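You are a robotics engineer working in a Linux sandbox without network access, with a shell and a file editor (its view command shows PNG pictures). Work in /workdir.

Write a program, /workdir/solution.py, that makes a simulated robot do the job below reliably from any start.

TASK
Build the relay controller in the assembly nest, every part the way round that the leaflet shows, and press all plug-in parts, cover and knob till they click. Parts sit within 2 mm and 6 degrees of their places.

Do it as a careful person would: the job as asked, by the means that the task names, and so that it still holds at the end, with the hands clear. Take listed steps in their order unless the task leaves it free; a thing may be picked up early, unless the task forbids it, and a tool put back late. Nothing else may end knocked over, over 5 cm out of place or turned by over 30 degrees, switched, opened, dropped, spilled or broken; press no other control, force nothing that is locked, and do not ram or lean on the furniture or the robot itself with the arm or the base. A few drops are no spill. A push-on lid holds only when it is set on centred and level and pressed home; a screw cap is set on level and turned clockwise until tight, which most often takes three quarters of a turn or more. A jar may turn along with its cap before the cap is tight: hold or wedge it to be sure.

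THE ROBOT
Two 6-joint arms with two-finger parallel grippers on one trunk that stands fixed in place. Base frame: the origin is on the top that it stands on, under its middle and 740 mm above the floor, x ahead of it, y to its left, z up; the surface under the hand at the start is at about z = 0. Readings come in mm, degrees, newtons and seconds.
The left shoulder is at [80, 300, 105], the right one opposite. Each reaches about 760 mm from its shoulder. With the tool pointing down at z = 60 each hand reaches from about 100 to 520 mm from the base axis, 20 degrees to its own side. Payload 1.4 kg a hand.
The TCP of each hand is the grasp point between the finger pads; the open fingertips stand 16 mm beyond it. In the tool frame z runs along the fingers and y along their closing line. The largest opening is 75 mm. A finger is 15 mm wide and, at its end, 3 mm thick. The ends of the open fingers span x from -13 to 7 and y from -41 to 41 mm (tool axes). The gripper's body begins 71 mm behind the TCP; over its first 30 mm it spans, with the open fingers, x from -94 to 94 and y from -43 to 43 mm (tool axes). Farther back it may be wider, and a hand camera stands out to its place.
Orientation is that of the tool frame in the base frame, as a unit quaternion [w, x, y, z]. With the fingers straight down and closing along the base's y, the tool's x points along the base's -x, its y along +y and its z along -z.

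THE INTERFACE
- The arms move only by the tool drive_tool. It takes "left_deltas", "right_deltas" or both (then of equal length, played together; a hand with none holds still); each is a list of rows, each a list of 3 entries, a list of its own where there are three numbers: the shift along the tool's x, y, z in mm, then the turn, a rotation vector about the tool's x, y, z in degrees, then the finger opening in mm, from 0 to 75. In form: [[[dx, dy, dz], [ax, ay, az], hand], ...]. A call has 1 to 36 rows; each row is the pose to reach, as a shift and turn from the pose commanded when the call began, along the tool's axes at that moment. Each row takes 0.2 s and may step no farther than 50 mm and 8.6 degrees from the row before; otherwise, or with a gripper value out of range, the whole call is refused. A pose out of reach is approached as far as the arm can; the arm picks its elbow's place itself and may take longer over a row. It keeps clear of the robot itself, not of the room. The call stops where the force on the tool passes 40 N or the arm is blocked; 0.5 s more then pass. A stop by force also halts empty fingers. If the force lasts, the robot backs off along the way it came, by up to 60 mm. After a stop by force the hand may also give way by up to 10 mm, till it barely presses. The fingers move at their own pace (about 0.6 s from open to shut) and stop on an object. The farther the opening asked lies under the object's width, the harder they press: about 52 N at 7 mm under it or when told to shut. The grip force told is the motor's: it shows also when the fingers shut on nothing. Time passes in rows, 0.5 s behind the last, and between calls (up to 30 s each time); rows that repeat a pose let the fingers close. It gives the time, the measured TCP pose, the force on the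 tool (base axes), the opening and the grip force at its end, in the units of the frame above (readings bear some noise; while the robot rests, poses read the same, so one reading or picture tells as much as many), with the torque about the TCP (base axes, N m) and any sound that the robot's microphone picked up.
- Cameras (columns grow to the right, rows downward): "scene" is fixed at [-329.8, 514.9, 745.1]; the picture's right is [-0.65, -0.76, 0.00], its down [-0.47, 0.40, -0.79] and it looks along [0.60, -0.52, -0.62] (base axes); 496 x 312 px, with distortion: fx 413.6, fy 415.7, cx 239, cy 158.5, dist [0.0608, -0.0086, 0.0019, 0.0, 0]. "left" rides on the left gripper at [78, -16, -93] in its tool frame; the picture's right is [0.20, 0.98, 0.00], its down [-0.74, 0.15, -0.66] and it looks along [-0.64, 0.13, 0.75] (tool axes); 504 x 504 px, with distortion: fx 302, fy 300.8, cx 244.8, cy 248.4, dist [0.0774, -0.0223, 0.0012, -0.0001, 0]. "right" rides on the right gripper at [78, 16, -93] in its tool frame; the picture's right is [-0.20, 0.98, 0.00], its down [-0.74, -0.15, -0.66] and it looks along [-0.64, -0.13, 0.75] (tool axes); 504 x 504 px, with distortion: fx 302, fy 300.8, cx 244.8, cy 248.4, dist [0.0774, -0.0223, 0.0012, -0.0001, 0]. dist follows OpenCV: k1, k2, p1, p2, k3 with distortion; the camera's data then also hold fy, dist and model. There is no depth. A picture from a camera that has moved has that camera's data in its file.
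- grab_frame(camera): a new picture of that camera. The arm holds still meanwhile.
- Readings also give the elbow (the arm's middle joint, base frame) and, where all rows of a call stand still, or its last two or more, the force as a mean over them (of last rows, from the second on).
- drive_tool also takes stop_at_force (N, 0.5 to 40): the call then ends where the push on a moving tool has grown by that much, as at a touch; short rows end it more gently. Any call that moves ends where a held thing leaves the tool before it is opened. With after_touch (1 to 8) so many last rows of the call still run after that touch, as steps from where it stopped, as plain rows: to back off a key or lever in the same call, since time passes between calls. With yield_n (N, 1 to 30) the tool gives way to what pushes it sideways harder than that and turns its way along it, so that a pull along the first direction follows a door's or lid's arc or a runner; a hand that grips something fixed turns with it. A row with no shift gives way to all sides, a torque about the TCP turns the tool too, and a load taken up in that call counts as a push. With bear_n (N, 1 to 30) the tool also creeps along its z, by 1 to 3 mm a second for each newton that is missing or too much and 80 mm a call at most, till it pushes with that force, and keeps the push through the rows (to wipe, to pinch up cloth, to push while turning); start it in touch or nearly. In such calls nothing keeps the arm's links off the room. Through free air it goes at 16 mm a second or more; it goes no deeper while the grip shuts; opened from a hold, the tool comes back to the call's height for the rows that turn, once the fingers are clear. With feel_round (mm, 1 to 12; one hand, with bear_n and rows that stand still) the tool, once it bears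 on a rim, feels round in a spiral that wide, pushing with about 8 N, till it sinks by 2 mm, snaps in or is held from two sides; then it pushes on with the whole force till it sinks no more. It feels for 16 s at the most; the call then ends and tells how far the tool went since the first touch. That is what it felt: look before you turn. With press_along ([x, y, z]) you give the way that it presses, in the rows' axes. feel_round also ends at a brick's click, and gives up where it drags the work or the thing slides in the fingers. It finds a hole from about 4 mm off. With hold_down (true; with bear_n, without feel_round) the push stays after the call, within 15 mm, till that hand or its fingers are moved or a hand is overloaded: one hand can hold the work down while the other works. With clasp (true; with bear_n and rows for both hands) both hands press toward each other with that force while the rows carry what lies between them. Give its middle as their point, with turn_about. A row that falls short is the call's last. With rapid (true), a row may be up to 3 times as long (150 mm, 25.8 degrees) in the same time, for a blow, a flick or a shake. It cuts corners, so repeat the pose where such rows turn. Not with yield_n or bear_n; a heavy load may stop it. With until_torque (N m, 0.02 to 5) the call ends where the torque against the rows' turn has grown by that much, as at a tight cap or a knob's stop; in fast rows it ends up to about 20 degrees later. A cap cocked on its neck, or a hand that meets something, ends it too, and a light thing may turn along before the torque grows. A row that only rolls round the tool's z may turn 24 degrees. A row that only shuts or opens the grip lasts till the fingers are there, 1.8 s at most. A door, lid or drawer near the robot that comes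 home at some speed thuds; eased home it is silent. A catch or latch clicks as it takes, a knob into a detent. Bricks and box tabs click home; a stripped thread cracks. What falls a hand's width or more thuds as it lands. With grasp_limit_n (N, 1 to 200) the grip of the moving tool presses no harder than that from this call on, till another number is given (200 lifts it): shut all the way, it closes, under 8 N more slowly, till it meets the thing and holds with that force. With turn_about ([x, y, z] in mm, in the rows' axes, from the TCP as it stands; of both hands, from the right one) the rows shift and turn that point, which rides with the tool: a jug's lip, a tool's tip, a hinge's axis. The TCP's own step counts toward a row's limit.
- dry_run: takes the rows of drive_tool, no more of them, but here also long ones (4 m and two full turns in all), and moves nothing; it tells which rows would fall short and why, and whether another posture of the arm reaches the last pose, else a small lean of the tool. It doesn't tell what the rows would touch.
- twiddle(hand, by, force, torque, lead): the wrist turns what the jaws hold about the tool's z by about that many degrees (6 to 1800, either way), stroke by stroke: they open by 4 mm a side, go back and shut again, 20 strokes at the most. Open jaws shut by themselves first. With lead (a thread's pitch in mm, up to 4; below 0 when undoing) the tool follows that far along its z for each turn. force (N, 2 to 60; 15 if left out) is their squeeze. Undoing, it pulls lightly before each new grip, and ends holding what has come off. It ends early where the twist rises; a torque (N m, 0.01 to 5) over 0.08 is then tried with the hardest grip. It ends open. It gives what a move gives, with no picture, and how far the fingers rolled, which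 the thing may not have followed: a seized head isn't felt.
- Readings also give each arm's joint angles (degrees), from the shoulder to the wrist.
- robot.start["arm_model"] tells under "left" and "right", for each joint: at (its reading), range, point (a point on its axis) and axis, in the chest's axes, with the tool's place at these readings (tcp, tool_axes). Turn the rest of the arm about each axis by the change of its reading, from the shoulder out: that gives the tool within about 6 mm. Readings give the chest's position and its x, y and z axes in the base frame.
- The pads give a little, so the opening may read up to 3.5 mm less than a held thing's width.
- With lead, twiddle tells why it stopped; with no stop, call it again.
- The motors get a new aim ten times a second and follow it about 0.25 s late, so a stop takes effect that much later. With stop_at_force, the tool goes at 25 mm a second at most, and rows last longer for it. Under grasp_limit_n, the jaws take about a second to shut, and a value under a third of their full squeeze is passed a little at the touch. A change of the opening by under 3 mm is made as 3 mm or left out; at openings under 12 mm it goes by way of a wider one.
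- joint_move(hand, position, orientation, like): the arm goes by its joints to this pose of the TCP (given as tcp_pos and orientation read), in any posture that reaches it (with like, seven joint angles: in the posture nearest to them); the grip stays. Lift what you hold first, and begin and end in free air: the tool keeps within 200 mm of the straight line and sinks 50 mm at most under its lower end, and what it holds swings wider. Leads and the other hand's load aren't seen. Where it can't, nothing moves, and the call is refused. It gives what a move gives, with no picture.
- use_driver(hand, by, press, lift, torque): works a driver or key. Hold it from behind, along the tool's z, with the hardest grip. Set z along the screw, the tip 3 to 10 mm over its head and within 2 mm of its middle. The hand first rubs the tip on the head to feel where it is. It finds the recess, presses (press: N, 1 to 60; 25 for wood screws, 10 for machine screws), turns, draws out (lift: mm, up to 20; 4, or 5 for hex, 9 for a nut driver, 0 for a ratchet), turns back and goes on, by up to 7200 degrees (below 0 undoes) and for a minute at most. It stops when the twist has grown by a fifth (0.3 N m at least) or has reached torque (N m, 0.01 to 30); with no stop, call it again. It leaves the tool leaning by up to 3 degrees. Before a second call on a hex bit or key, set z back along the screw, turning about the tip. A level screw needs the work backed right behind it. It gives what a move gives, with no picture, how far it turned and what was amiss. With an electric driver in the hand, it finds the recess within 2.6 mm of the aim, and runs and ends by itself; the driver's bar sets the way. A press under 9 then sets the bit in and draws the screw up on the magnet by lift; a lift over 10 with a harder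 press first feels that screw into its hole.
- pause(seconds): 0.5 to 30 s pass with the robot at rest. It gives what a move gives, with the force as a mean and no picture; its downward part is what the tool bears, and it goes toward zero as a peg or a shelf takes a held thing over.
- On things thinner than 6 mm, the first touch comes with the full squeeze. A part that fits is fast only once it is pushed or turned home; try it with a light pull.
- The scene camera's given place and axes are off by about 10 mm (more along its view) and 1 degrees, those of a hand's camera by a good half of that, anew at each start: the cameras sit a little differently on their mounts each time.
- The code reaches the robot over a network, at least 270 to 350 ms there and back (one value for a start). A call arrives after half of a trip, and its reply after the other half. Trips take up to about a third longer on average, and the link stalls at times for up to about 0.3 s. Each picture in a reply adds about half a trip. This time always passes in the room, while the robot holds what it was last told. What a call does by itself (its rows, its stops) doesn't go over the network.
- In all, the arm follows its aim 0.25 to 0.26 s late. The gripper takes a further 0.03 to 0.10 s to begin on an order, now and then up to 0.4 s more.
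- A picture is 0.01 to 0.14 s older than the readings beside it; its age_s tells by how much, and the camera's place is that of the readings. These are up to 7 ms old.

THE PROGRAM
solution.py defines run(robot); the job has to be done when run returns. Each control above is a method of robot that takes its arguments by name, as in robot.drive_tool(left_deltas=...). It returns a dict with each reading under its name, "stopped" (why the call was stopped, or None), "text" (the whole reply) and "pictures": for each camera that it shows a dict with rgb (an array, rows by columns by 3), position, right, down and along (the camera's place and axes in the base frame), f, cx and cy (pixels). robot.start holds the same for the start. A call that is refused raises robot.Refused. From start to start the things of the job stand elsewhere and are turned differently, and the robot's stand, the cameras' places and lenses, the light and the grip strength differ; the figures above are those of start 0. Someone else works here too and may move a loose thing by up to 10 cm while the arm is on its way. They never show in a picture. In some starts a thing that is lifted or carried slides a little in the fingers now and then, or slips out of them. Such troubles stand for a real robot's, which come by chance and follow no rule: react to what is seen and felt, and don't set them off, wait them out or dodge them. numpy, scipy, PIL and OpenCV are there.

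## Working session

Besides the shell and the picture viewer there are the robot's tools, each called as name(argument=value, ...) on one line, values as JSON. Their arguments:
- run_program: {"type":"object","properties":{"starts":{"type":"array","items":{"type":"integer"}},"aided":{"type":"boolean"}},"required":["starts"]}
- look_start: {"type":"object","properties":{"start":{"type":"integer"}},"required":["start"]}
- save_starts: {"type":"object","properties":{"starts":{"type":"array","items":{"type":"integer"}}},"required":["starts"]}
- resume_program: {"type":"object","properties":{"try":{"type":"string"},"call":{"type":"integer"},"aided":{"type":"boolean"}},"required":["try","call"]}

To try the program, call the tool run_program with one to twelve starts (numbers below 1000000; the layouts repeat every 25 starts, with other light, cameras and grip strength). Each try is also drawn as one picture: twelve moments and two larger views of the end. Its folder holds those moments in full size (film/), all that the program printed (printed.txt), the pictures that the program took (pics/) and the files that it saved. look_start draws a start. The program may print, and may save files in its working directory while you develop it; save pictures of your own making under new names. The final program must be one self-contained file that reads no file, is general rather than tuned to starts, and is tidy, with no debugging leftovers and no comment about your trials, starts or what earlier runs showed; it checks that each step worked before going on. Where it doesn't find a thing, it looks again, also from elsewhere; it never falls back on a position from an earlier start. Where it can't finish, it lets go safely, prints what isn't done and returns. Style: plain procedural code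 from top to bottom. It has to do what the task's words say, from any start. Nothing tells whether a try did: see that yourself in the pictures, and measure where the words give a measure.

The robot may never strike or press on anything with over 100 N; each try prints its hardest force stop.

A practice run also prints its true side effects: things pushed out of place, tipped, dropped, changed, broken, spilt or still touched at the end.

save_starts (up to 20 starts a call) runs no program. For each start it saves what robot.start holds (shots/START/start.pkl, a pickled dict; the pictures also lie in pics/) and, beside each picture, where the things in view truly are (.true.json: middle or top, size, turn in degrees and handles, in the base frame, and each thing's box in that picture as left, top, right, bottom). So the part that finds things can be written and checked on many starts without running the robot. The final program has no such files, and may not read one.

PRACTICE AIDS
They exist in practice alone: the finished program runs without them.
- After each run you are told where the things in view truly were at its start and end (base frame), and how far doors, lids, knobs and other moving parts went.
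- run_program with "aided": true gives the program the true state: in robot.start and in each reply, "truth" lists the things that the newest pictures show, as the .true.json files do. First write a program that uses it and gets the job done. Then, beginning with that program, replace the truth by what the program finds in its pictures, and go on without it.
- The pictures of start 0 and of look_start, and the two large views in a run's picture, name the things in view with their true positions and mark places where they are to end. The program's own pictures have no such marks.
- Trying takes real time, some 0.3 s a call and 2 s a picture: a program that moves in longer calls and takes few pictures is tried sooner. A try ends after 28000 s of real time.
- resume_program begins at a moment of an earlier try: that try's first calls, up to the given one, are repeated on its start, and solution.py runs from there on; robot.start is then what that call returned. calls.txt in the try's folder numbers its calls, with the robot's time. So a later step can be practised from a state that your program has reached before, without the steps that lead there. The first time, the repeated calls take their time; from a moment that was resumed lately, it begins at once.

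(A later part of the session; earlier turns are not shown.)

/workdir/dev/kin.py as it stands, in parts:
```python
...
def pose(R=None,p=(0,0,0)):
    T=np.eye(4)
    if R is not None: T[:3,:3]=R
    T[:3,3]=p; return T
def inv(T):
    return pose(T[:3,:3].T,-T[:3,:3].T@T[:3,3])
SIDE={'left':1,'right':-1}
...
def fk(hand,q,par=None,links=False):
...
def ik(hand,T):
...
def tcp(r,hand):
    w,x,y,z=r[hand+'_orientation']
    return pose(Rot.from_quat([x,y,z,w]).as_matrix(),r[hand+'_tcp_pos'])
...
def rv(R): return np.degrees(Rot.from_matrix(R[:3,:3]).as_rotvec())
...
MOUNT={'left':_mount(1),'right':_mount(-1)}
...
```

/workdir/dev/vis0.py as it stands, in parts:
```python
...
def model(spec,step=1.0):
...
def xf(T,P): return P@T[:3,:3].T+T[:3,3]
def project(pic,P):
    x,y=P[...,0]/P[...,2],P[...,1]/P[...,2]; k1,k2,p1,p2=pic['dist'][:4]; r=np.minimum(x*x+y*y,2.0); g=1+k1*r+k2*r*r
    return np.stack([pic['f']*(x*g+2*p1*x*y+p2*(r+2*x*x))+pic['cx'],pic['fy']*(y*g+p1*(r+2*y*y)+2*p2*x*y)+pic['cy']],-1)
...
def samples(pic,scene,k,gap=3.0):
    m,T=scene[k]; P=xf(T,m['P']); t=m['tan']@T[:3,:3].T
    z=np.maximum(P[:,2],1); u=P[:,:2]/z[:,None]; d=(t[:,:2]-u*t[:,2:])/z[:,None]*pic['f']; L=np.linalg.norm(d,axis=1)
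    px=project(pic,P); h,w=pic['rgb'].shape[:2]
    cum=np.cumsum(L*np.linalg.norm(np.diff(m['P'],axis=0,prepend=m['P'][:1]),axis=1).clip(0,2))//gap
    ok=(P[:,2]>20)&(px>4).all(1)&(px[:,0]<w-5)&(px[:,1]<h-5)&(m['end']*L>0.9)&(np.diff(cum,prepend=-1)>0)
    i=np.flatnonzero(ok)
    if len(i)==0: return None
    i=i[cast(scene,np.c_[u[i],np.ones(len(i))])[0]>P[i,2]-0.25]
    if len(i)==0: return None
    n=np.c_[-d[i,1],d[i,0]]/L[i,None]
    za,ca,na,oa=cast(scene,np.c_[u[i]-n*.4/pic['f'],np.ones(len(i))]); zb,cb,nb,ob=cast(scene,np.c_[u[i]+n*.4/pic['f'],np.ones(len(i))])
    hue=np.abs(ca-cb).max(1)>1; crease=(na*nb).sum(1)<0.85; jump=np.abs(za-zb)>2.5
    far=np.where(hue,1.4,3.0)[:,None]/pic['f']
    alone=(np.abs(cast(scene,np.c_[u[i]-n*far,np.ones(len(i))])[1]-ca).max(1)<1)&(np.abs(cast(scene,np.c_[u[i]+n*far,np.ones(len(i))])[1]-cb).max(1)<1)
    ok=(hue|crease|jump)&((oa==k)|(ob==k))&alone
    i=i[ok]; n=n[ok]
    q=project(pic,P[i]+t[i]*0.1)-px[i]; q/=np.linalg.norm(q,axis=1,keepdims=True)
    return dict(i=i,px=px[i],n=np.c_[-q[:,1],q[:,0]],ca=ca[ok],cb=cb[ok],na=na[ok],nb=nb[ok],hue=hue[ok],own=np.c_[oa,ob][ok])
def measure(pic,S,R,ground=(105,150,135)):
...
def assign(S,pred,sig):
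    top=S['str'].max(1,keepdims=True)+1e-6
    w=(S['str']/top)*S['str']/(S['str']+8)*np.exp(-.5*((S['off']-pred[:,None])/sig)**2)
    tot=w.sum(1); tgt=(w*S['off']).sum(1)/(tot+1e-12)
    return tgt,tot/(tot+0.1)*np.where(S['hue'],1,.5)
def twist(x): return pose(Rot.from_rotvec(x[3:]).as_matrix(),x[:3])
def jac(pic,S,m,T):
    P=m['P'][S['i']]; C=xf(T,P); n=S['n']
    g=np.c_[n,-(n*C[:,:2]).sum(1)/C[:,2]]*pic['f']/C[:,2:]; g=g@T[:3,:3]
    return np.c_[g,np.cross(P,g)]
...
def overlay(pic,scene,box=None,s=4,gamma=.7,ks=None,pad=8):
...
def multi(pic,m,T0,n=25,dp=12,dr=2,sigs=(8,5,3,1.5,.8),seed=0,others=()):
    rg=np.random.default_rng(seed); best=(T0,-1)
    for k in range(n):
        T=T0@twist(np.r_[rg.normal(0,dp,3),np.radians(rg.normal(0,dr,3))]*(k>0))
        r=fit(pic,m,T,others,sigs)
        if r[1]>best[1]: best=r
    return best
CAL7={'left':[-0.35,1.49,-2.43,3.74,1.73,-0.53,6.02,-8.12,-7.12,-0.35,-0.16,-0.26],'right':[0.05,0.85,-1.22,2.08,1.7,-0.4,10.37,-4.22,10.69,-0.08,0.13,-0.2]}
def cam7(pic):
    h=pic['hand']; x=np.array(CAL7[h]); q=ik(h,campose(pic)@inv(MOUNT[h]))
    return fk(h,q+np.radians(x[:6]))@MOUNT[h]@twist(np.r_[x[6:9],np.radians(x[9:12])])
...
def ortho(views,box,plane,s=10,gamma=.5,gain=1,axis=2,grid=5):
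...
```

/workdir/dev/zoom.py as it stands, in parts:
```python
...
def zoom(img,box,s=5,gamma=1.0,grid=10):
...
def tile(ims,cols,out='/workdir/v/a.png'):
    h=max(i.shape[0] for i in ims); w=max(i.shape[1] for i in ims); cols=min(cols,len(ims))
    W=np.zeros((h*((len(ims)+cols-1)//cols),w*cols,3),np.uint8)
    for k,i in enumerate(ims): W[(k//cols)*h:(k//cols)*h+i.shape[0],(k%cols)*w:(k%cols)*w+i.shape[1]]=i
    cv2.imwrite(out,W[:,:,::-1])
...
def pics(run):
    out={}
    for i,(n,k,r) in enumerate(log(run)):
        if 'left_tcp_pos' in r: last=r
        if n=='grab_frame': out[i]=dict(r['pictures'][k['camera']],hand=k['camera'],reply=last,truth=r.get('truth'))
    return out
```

View /workdir/v/a.png

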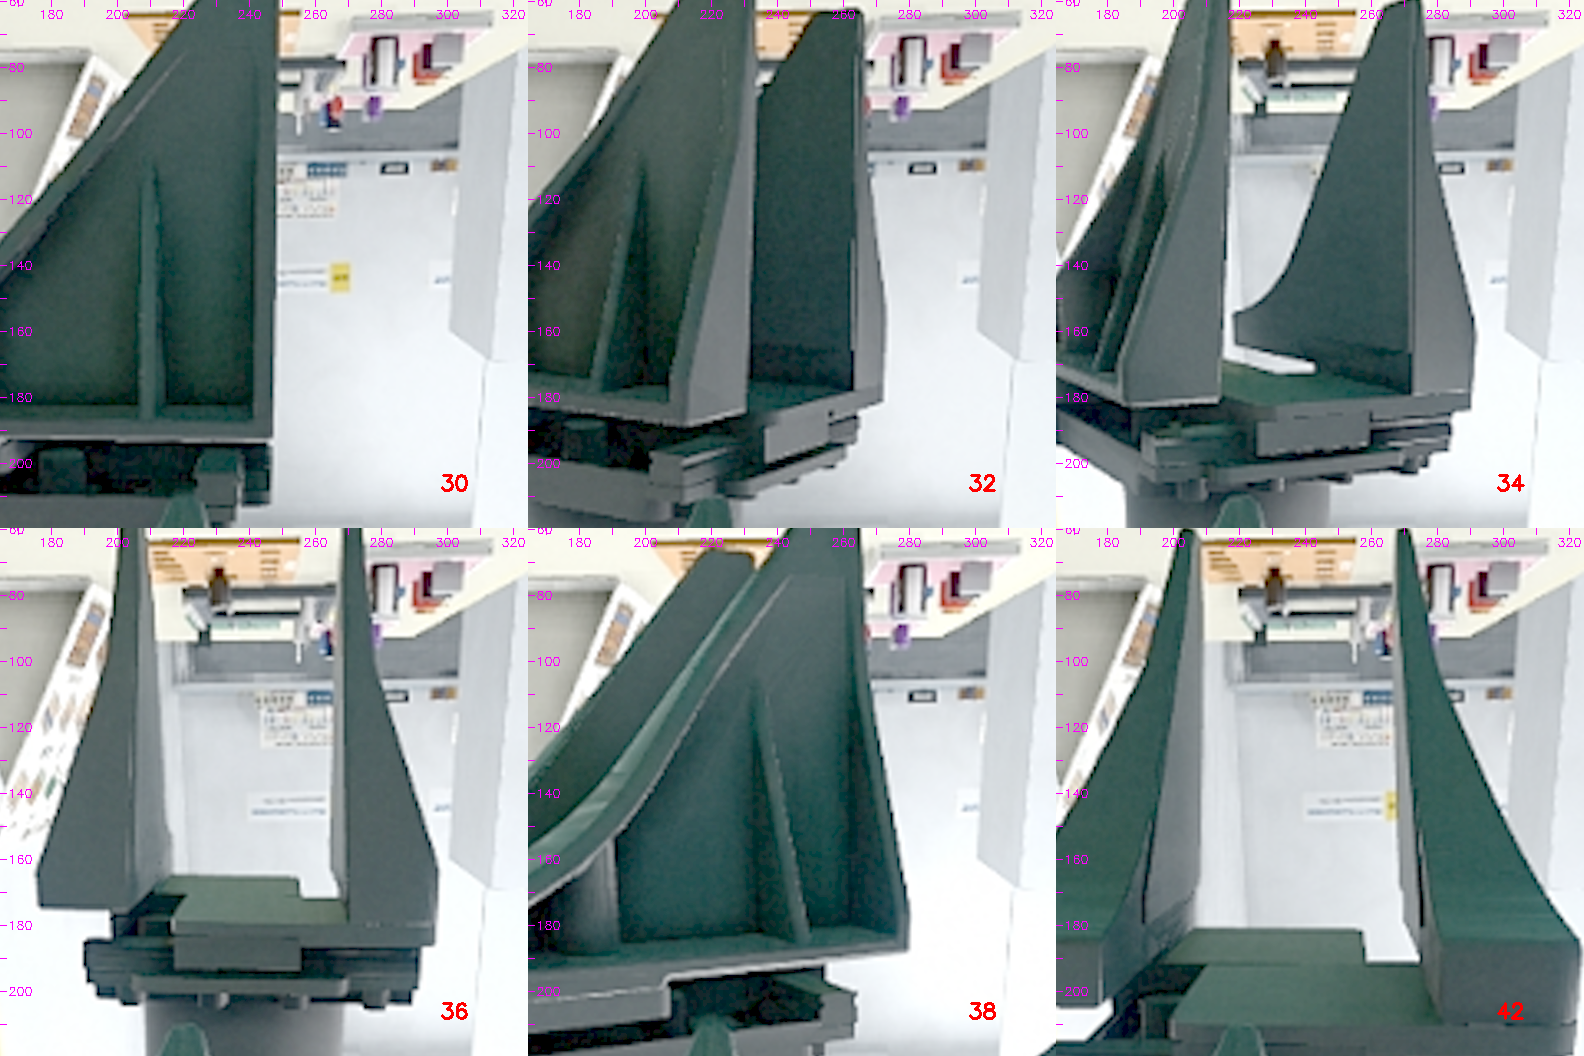

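View /workdir/v/b.png

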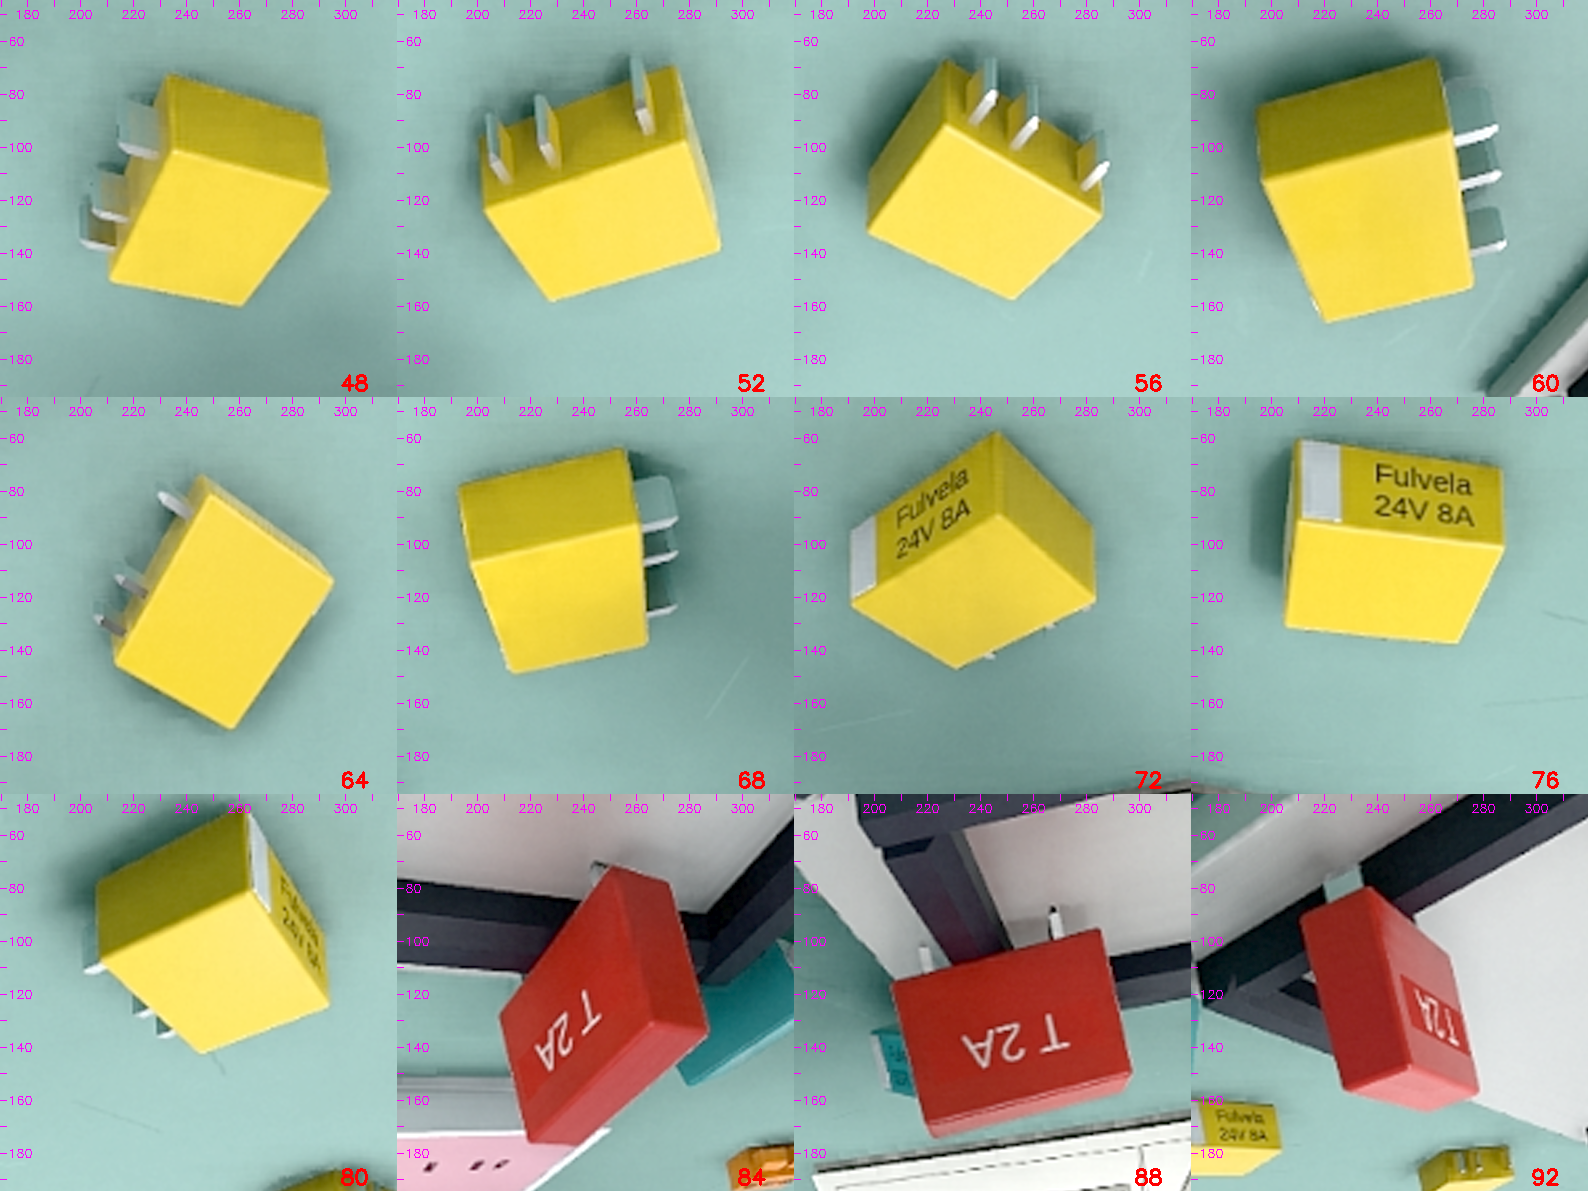

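```bash
cd /workdir/dev; cat > /tmp/a.py <<'E'
import sys; sys.path.insert(0,'/workdir/dev')
from vis0 import *; from zoom import *
P=pics(8)
def T7(p,h='left'):
    return fk(h,ik(h,tcp(p['reply'],h))+np.radians(CAL7[h][:6]))
ims=[]
for i,ax,pl,box in ((30,1,None,(-105,25,-85,30)),(36,0,7,(-60,60,-85,30))):
    p=P[i]; T=inv(cam7(p))@T7(p); c=inv(T)[:3,3]; print(c)
    if pl is None: pl=np.sign(c[1])*22
    ims.append(ortho([(p,T)],box,pl,6.5,.45,axis=ax))
tile(ims,2)
E
python3 /tmp/a.py && echo ok
```

```text
[  -1.12385234 -232.65759448  -22.76390466]
[233.11292265  -0.57198206 -28.58178902]
ok
```

View /workdir/v/a.png

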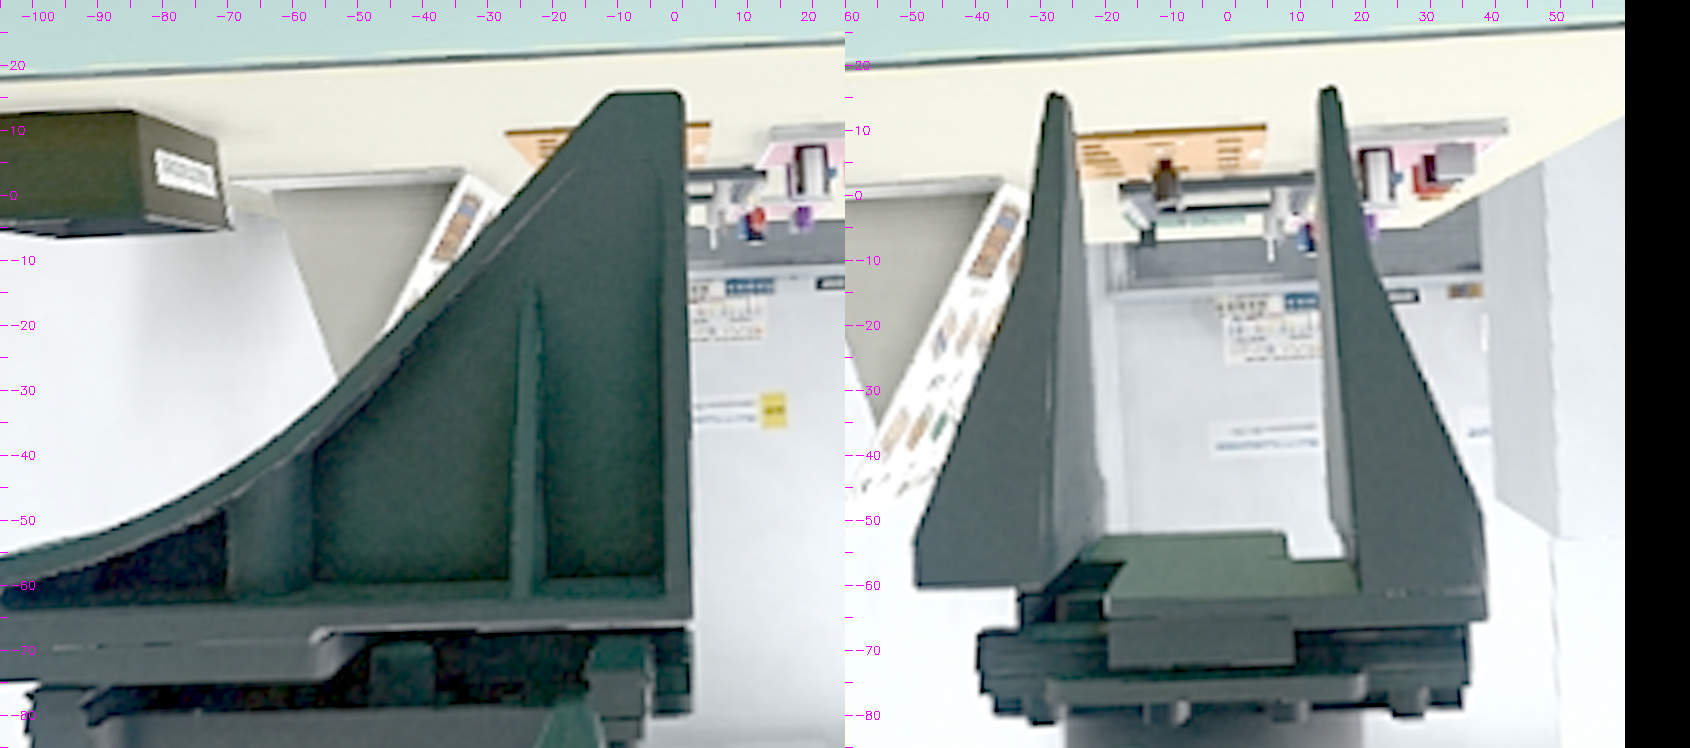

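```bash
cd /workdir/dev; cat >> vis0.py <<'E'
def bundle2(fn,par,free,views,poses,sigs=(3,2,1.2,.8,.6),psig=3.0,verbose=True,ground=(105,150,135),onlyhue=False):
    """views: [dict(pic,key,arg)] ; poses[key]=camera<-model, shared between views; fn(par,arg)"""
    par=dict(par); p0=dict(par); keys=list(poses); nf=len(free)
    for sg in sigs:
        L=[]; cache={}
        for v in views:
            a=v.get('arg')
            if a not in cache:
                m=model(fn(par,a)); dV=[]
                for f in free:
                    q=dict(par); q[f]+=.01; dV.append((np.vstack([np.array(p,float) for p,c in fn(q,a)])-m['V'])/.01)
                cache[a]=m,np.array(dV).reshape(nf,len(m['V']),3)
            m,dV=cache[a]; T=poses[v['key']]
            S=samples(v['pic'],[(m,T)]+v.get('others',[]),0,2); measure(v['pic'],S,int(2.5*sg+1),ground); J=jac(v['pic'],S,m,T); i=S['i']
            if onlyhue: S['str']=S['str']*S['hue'][:,None]
            dP=dV[:,m['ia'][i]]*(1-m['fr'][i])+dV[:,m['ib'][i]]*m['fr'][i]
            L.append((S,np.c_[(dP*J[None,:,:3]).sum(2).T,J],keys.index(v['key'])))
        n=nf+6*len(keys); x=np.zeros(n)
        for s in np.linspace(sg,sg*.6,6):
            A=np.diag([psig**-2]*nf+[1e-3,1e-3,1e-3,25,25,25]*len(keys)); b=np.zeros(n); b[:nf]=[(p0[f]-par[f])/psig**2 for f in free]; q=[]
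            for S,J,k in L:
                ix=np.r_[0:nf,nf+6*k:nf+6*k+6]; tg,w=assign(S,J@x[ix],s); q.append((w[S['hue']].mean(),np.sqrt((w*(tg-J@x[ix])**2).sum()/w.sum()))); w=w/(s*s*4)
                A[np.ix_(ix,ix)]+=J.T@(J*w[:,None]); b[ix]+=J.T@(w*tg)
            x=np.linalg.solve(A,b)
        for j,f in enumerate(free): par[f]+=x[j]
        for k,key in enumerate(keys): poses[key]=poses[key]@twist(x[nf+6*k:nf+6*k+6])
    sd=np.sqrt(np.diag(np.linalg.inv(A)))
    if verbose:
        print(' '.join(f'{f}={par[f]:.2f}({sd[j]:.2f})' for j,f in enumerate(free))); print('q',np.round(np.array(q).T,2).tolist())
    return par
E
cat > m_finger.py <<'E'
from vis0 import *
FC=(35,38,40)
Z=[16,14.8,0,-12,-30,-50,-60]
FP=dict(xf=6.7,zt=16,xt=5.8,zk=-12,zq=-50,zb=-60,gs=1.0)
for k,(a,i,o) in enumerate([(-4.3,.3,2.3),(-6,0,3),(-19,0,5.3),(-30,.2,8),(-47,1.5,15.5),(-76,3,24),(-94,3.7,24)]): FP.update({f'a{k}':a,f'i{k}':i,f'o{k}':o})
def fingers(p,gap):
    z=[p['zt'],14.8,0,p['zk'],-30,p['zq'],p['zb']]; S=[]
    for s in(-1,1):
        sec=[[(x,s*(gap*p['gs']/2+y),z[k]) for x in(p[f'a{k}'],p['xf'] if k else p['xt']) for y in(p[f'i{k}'],p[f'o{k}'])] for k in range(7)]
        S+=[(sec[k]+sec[k+1],FC) for k in range(6)]
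    return S
if __name__=='__main__':
    from zoom import *; import pickle
    np.set_printoptions(precision=2,suppress=True,linewidth=200)
    P=pics(8); V=[]; poses={}
    def T7(p,h='left'): return fk(h,ik(h,tcp(p['reply'],h))+np.radians(CAL7[h][:6]))
    for i in (5,7,9,11,13,17,19,21,23,25):
        p=P[i]; h=p['hand']; g=p['reply'][h+'_finger_gap']; V.append(dict(pic=p,key=h,arg=g))
        if h not in poses:
            x=np.array(CAL7[h]); T=inv(MOUNT[h]@twist(np.r_[x[6:9],np.radians(x[9:12])])); poses[h],q=multi(p,model(fingers(FP,g)),T,20,4,1.5); print(h,q,(inv(MOUNT[h])@inv(poses[h]))[:3,3],rv(inv(MOUNT[h])@inv(poses[h])))
    for i in (30,32,34,36,38,40,42):
        p=P[i]; g=p['reply']['left_finger_gap']; V.append(dict(pic=p,key=i,arg=g)); poses[i],q=multi(p,model(fingers(FP,g)),inv(cam7(p))@T7(p),10,4,1); print(i,q)
    free=[k for k in FP if k not in('xf','zt','i1','gs','a6')]
    par=bundle2(fingers,FP,free,V,poses,onlyhue=True,ground=(150,170,160))
    for h in SIDE: print(h,(inv(MOUNT[h])@inv(poses[h]))[:3,3],rv(inv(MOUNT[h])@inv(poses[h])))
    pickle.dump((par,poses),open('finger.pkl','wb'))
    tile([overlay(v['pic'],[(model(fingers(par,v['arg'])),poses[v['key']])],s=530,gamma=.5) for v in [V[k] for k in(0,3,5,7,9,10,12,13,14)]],3)
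E
python3 m_finger.py
```

```text
left 0.554130409659599 [ 6.6  -6.38 -6.63] [-0.21  0.1  -0.56]
right 0.5962082812072821 [ 7.55 -2.03 11.64] [ 0.14  0.4  -0.6 ]
30 0.7616475234537523
32 0.6783873875821042
34 0.6932271323491722
36 0.7963629206178633
38 0.6511188685288111
40 0.6566475271541069
42 0.6544417259249035
xt=4.72(0.69) zk=-12.29(0.23) zq=-54.32(0.15) zb=-62.31(0.07) a0=-3.08(0.79) i0=0.28(0.04) o0=0.16(0.38) a1=-4.97(0.15) o1=2.89(0.05) a2=-18.14(0.14) i2=0.09(0.02) o2=5.43(0.04) a3=-29.12(0.22) i3=0.80(0.03) o3=7.60(0.08) a4=-44.73(0.14) i4=1.88(0.02) o4=14.93(0.04) a5=-72.07(0.32) i5=3.57(0.04) o5=25.00(0.06) i6=4.86(0.05) o6=24.60(0.04)
q [[0.62, 0.64, 0.59, 0.59, 0.14, 0.7, 0.72, 0.74, 0.6, 0.06, 0.74, 0.6, 0.68, 0.76, 0.59, 0.59, 0.64], [0.25, 0.26, 0.22, 0.22, 0.41, 0.26, 0.26, 0.2, 0.29, 0.5, 0.25, 0.33, 0.26, 0.26, 0.37, 0.4, 0.29]]
left [ 7.38 -4.05 -9.97] [ 0.12  0.   -0.04]
right [ 7.73 -0.49  9.3 ] [ 0.24  0.38 -0.49]
```

View /workdir/v/a.png

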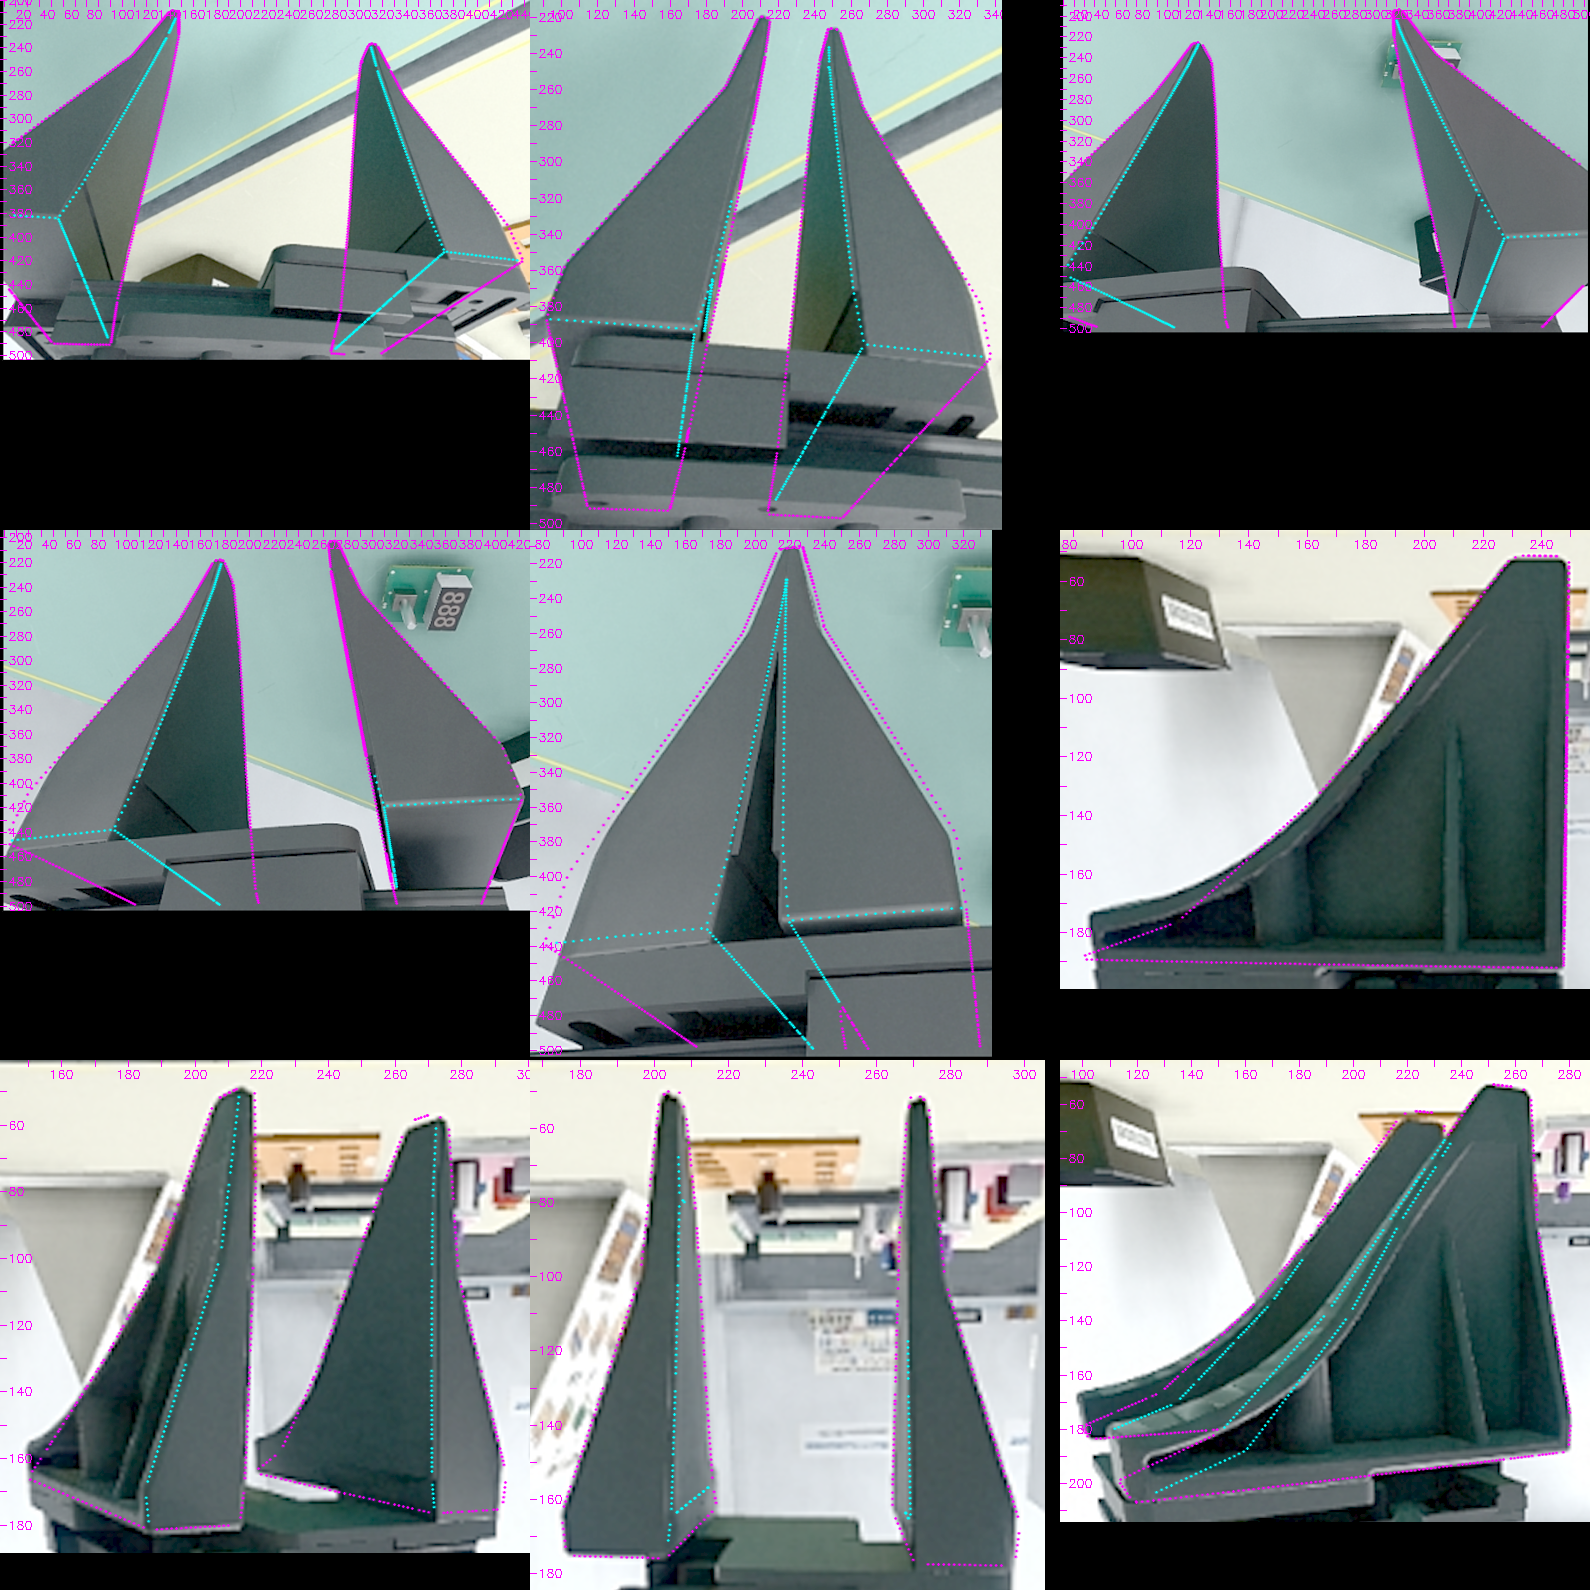

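```bash
cd /workdir/dev; python3 - <<'E'
s=open('vis0.py').read()
s=s.replace("    i=np.flatnonzero(ok)\n    if len(i)==0: return None\n    i=i[cast","    if 'use' in m: ok&=m['use']\n    i=np.flatnonzero(ok)\n    if len(i)==0: return None\n    i=i[cast")
s=s.replace("                cache[a]=m,","                if use: m['use']=use(m['P'])\n                cache[a]=m,").replace("onlyhue=False):","onlyhue=False,use=None):")
open('vis0.py','w').write(s)
E
cat > m_finger.py <<'E'
from vis0 import *
FC=(35,38,40)
FP=dict(xf=6.7,zt=16,zk=-12.3,zq=-50,gs=1.0)
SEC=[(-4.4,.1,2.4),(-6,0,3),(-18.1,0.1,5.4),(-29.1,.8,7.6),(-44.7,1.9,14.9),(-68,3.3,23.5),(-94,4.5,25)]
for k,(a,i,o) in enumerate(SEC): FP.update({f'a{k}':a,f'i{k}':i,f'o{k}':o})
def fingers(p,gap):
    z=[p['zt'],14,0,p['zk'],-30,p['zq'],-62]; S=[]
    for s in(-1,1):
        sec=[[(x,s*(gap*p['gs']/2+y),z[k]) for x in(p[f'a{k}'],p['xf']-.5*(k==0)) for y in(p[f'i{k}'],p[f'o{k}'])] for k in range(7)]
        S+=[(sec[k]+sec[k+1],FC) for k in range(6)]
    return S
USE=lambda P:(P[:,2]>-46)&(P[:,0]>-42)
def fmodel(p,g):
    m=model(fingers(p,g),.7); m['use']=USE(m['P']); return m
if __name__=='__main__':
    from zoom import *; import pickle
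    np.set_printoptions(precision=2,suppress=True,linewidth=200)
    P=pics(8); V=[]; _,poses=pickle.load(open('finger.pkl','rb'))
    for i in (5,7,9,11,17,19,21,23):
        p=P[i]; h=p['hand']; g=p['reply'][h+'_finger_gap']; V.append(dict(pic=p,key=h,arg=g))
    for i in (30,32,34,36,38,40,42):
        p=P[i]; g=p['reply']['left_finger_gap']; V.append(dict(pic=p,key=i,arg=g)); poses[i]=poses[i]@pose(p=(0,0,-.6))
    for h in SIDE: poses[h]=poses[h]@pose(p=(0,0,-.6))
    free=[k for k in FP if k not in('xf','zt','i1','gs','a6','i6','o6','zq','i0','o0','a0')]
    par=bundle2(fingers,FP,free,V,poses,sigs=(2,1.5,1.2,.8,.6,.6),onlyhue=True,ground=(150,170,160),use=USE,psig=5)
    for h in SIDE: print(h,(inv(MOUNT[h])@inv(poses[h]))[:3,3],rv(inv(MOUNT[h])@inv(poses[h])))
    pickle.dump((par,poses),open('finger2.pkl','wb'))
    ims=[]
    for v in [V[k] for k in(0,3,4,7,8,10,11,12)]:
        T=poses[v['key']]; u=project(v['pic'],xf(T,np.array([[0,v['arg']/2,8.]])))[0].astype(int)
        ims.append(overlay(v['pic'],[(fmodel(par,v['arg']),T)],box=np.r_[u-25,u+25],s=8,gamma=.5))
    tile(ims,4)
    m=fmodel(par,75); R=[]
    for n in list(range(27))+[50]:
        st=pickle.load(open(f'/workdir/shots/{n}/start.pkl','rb'))
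        for h in SIDE:
            T,q=multi(st['pictures'][h],m,inv(MOUNT[h]),8,5,.4,sigs=(12,8,5,3,1.5,.8))
            R.append(np.r_[(inv(T))[:3,3]-MOUNT[h][:3,3],rv(inv(MOUNT[h])@inv(T)),q])
    R=np.array(R); print(np.sort(R[:,6])); R=R[R[:,6]>.4]; print(len(R),R.mean(0),R.std(0),np.abs(R).max(0))
E
python3 m_finger.py
```

```text
zk=-11.54(0.24) a1=-6.00(0.17) o1=3.10(0.06) a2=-18.64(0.15) i2=0.11(0.03) o2=5.54(0.04) a3=-28.91(0.25) i3=0.83(0.03) o3=7.63(0.08) a4=-45.58(0.23) i4=1.93(0.03) o4=15.37(0.07) a5=-68.00(5.00) i5=3.12(0.08) o5=23.77(0.11)
q [[0.89, 0.89, 0.86, 0.87, 0.86, 0.87, 0.89, 0.89, 0.88, 0.81, 0.86, 0.82, 0.85, 0.88, 0.82], [0.13, 0.14, 0.16, 0.16, 0.17, 0.18, 0.14, 0.19, 0.19, 0.2, 0.18, 0.22, 0.27, 0.18, 0.17]]
left [ 7.39 -5.53 -9.41] [-0.36 -0.01 -0.07]
right [ 7.75 -1.63  9.73] [-0.15  0.37 -0.49]
[0.57 0.57 0.63 0.76 0.81 0.81 0.82 0.83 0.83 0.83 0.84 0.84 0.84 0.85 0.85 0.85 0.85 0.86 0.86 0.86 0.86 0.86 0.86 0.86 0.86 0.86 0.87 0.87 0.87 0.87 0.87 0.87 0.87 0.88 0.88 0.88 0.88 0.88 0.88
 0.88 0.89 0.89 0.89 0.89 0.89 0.89 0.89 0.89 0.89 0.89 0.89 0.89 0.9  0.9  0.9  0.9 ]
56 [-0.18 -0.92  1.61 -0.31  0.76 -0.11  0.85] [5.83 6.18 6.93 1.16 2.91 0.49 0.07] [13.76 26.61 26.94  6.98 15.57  2.51  0.9 ]
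```

View /workdir/v/a.png

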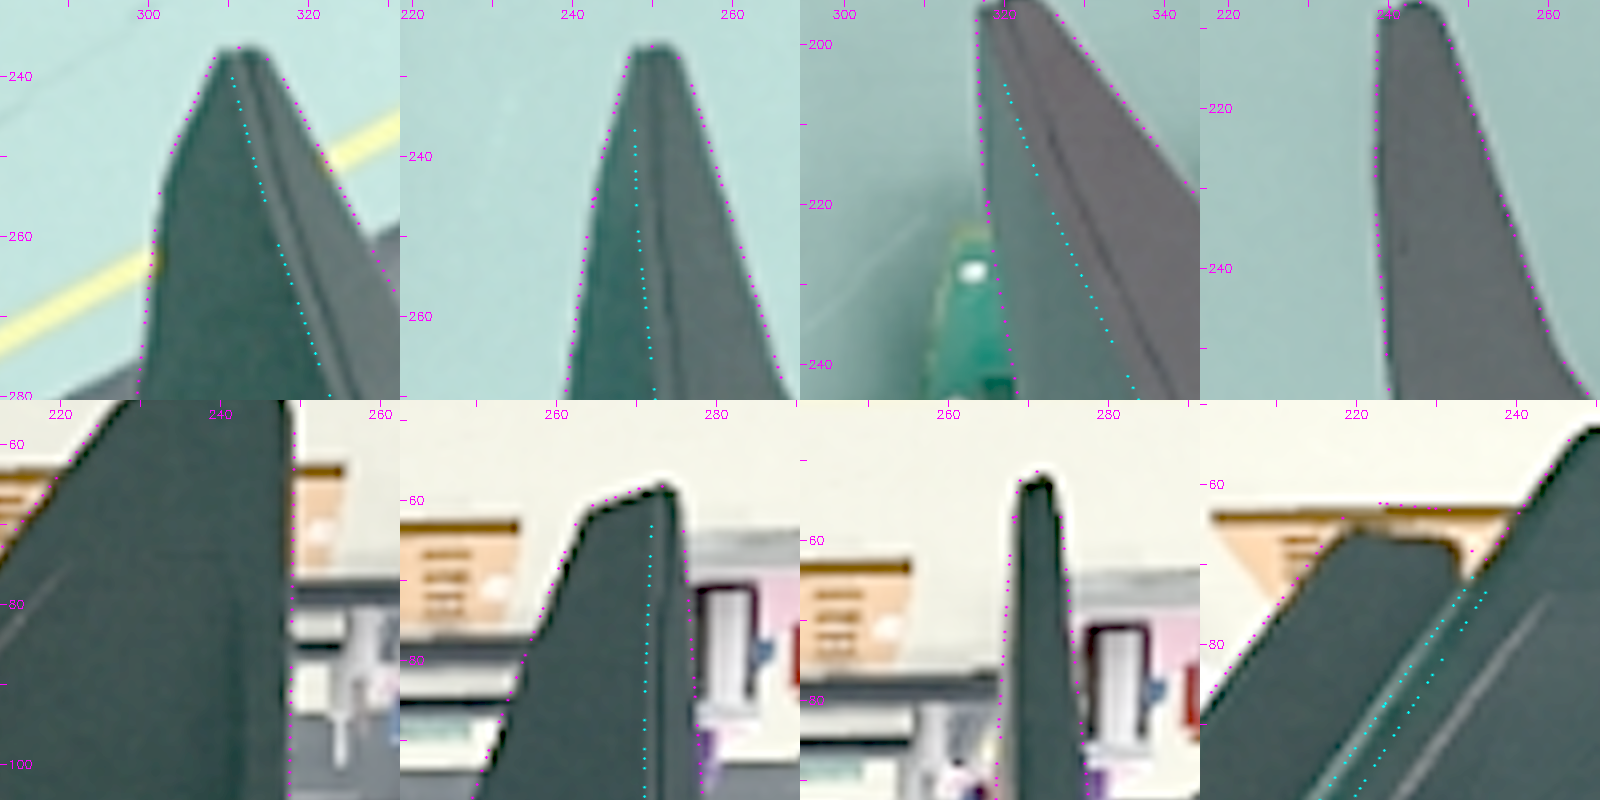

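```bash
cd /workdir/dev; cat > /tmp/a.py <<'E'
import sys; sys.path.insert(0,'/workdir/dev')
from vis0 import *; from zoom import *
P=pics(8)
ims=[]
for i in (100,107,111,115,119,123,127,131,135,159,163,167):
    p=P[i]
    im=zoom(p['rgb'],[175,55,315,195],2.85,.6,10); cv2.putText(im,str(i),(340,390),0,.7,(255,0,0),2); ims.append(im)
tile(ims,4)
ims=[]
for i in (139,143,147,151,155):
    p=P[i]
    im=zoom(p['rgb'],[160,35,330,205],3.1,.55,10); cv2.putText(im,str(i),(440,490),0,.7,(255,0,0),2); ims.append(im)
tile(ims,3,'/workdir/v/b.png')
E
python3 /tmp/a.py && echo ok
```

```text
ok
```

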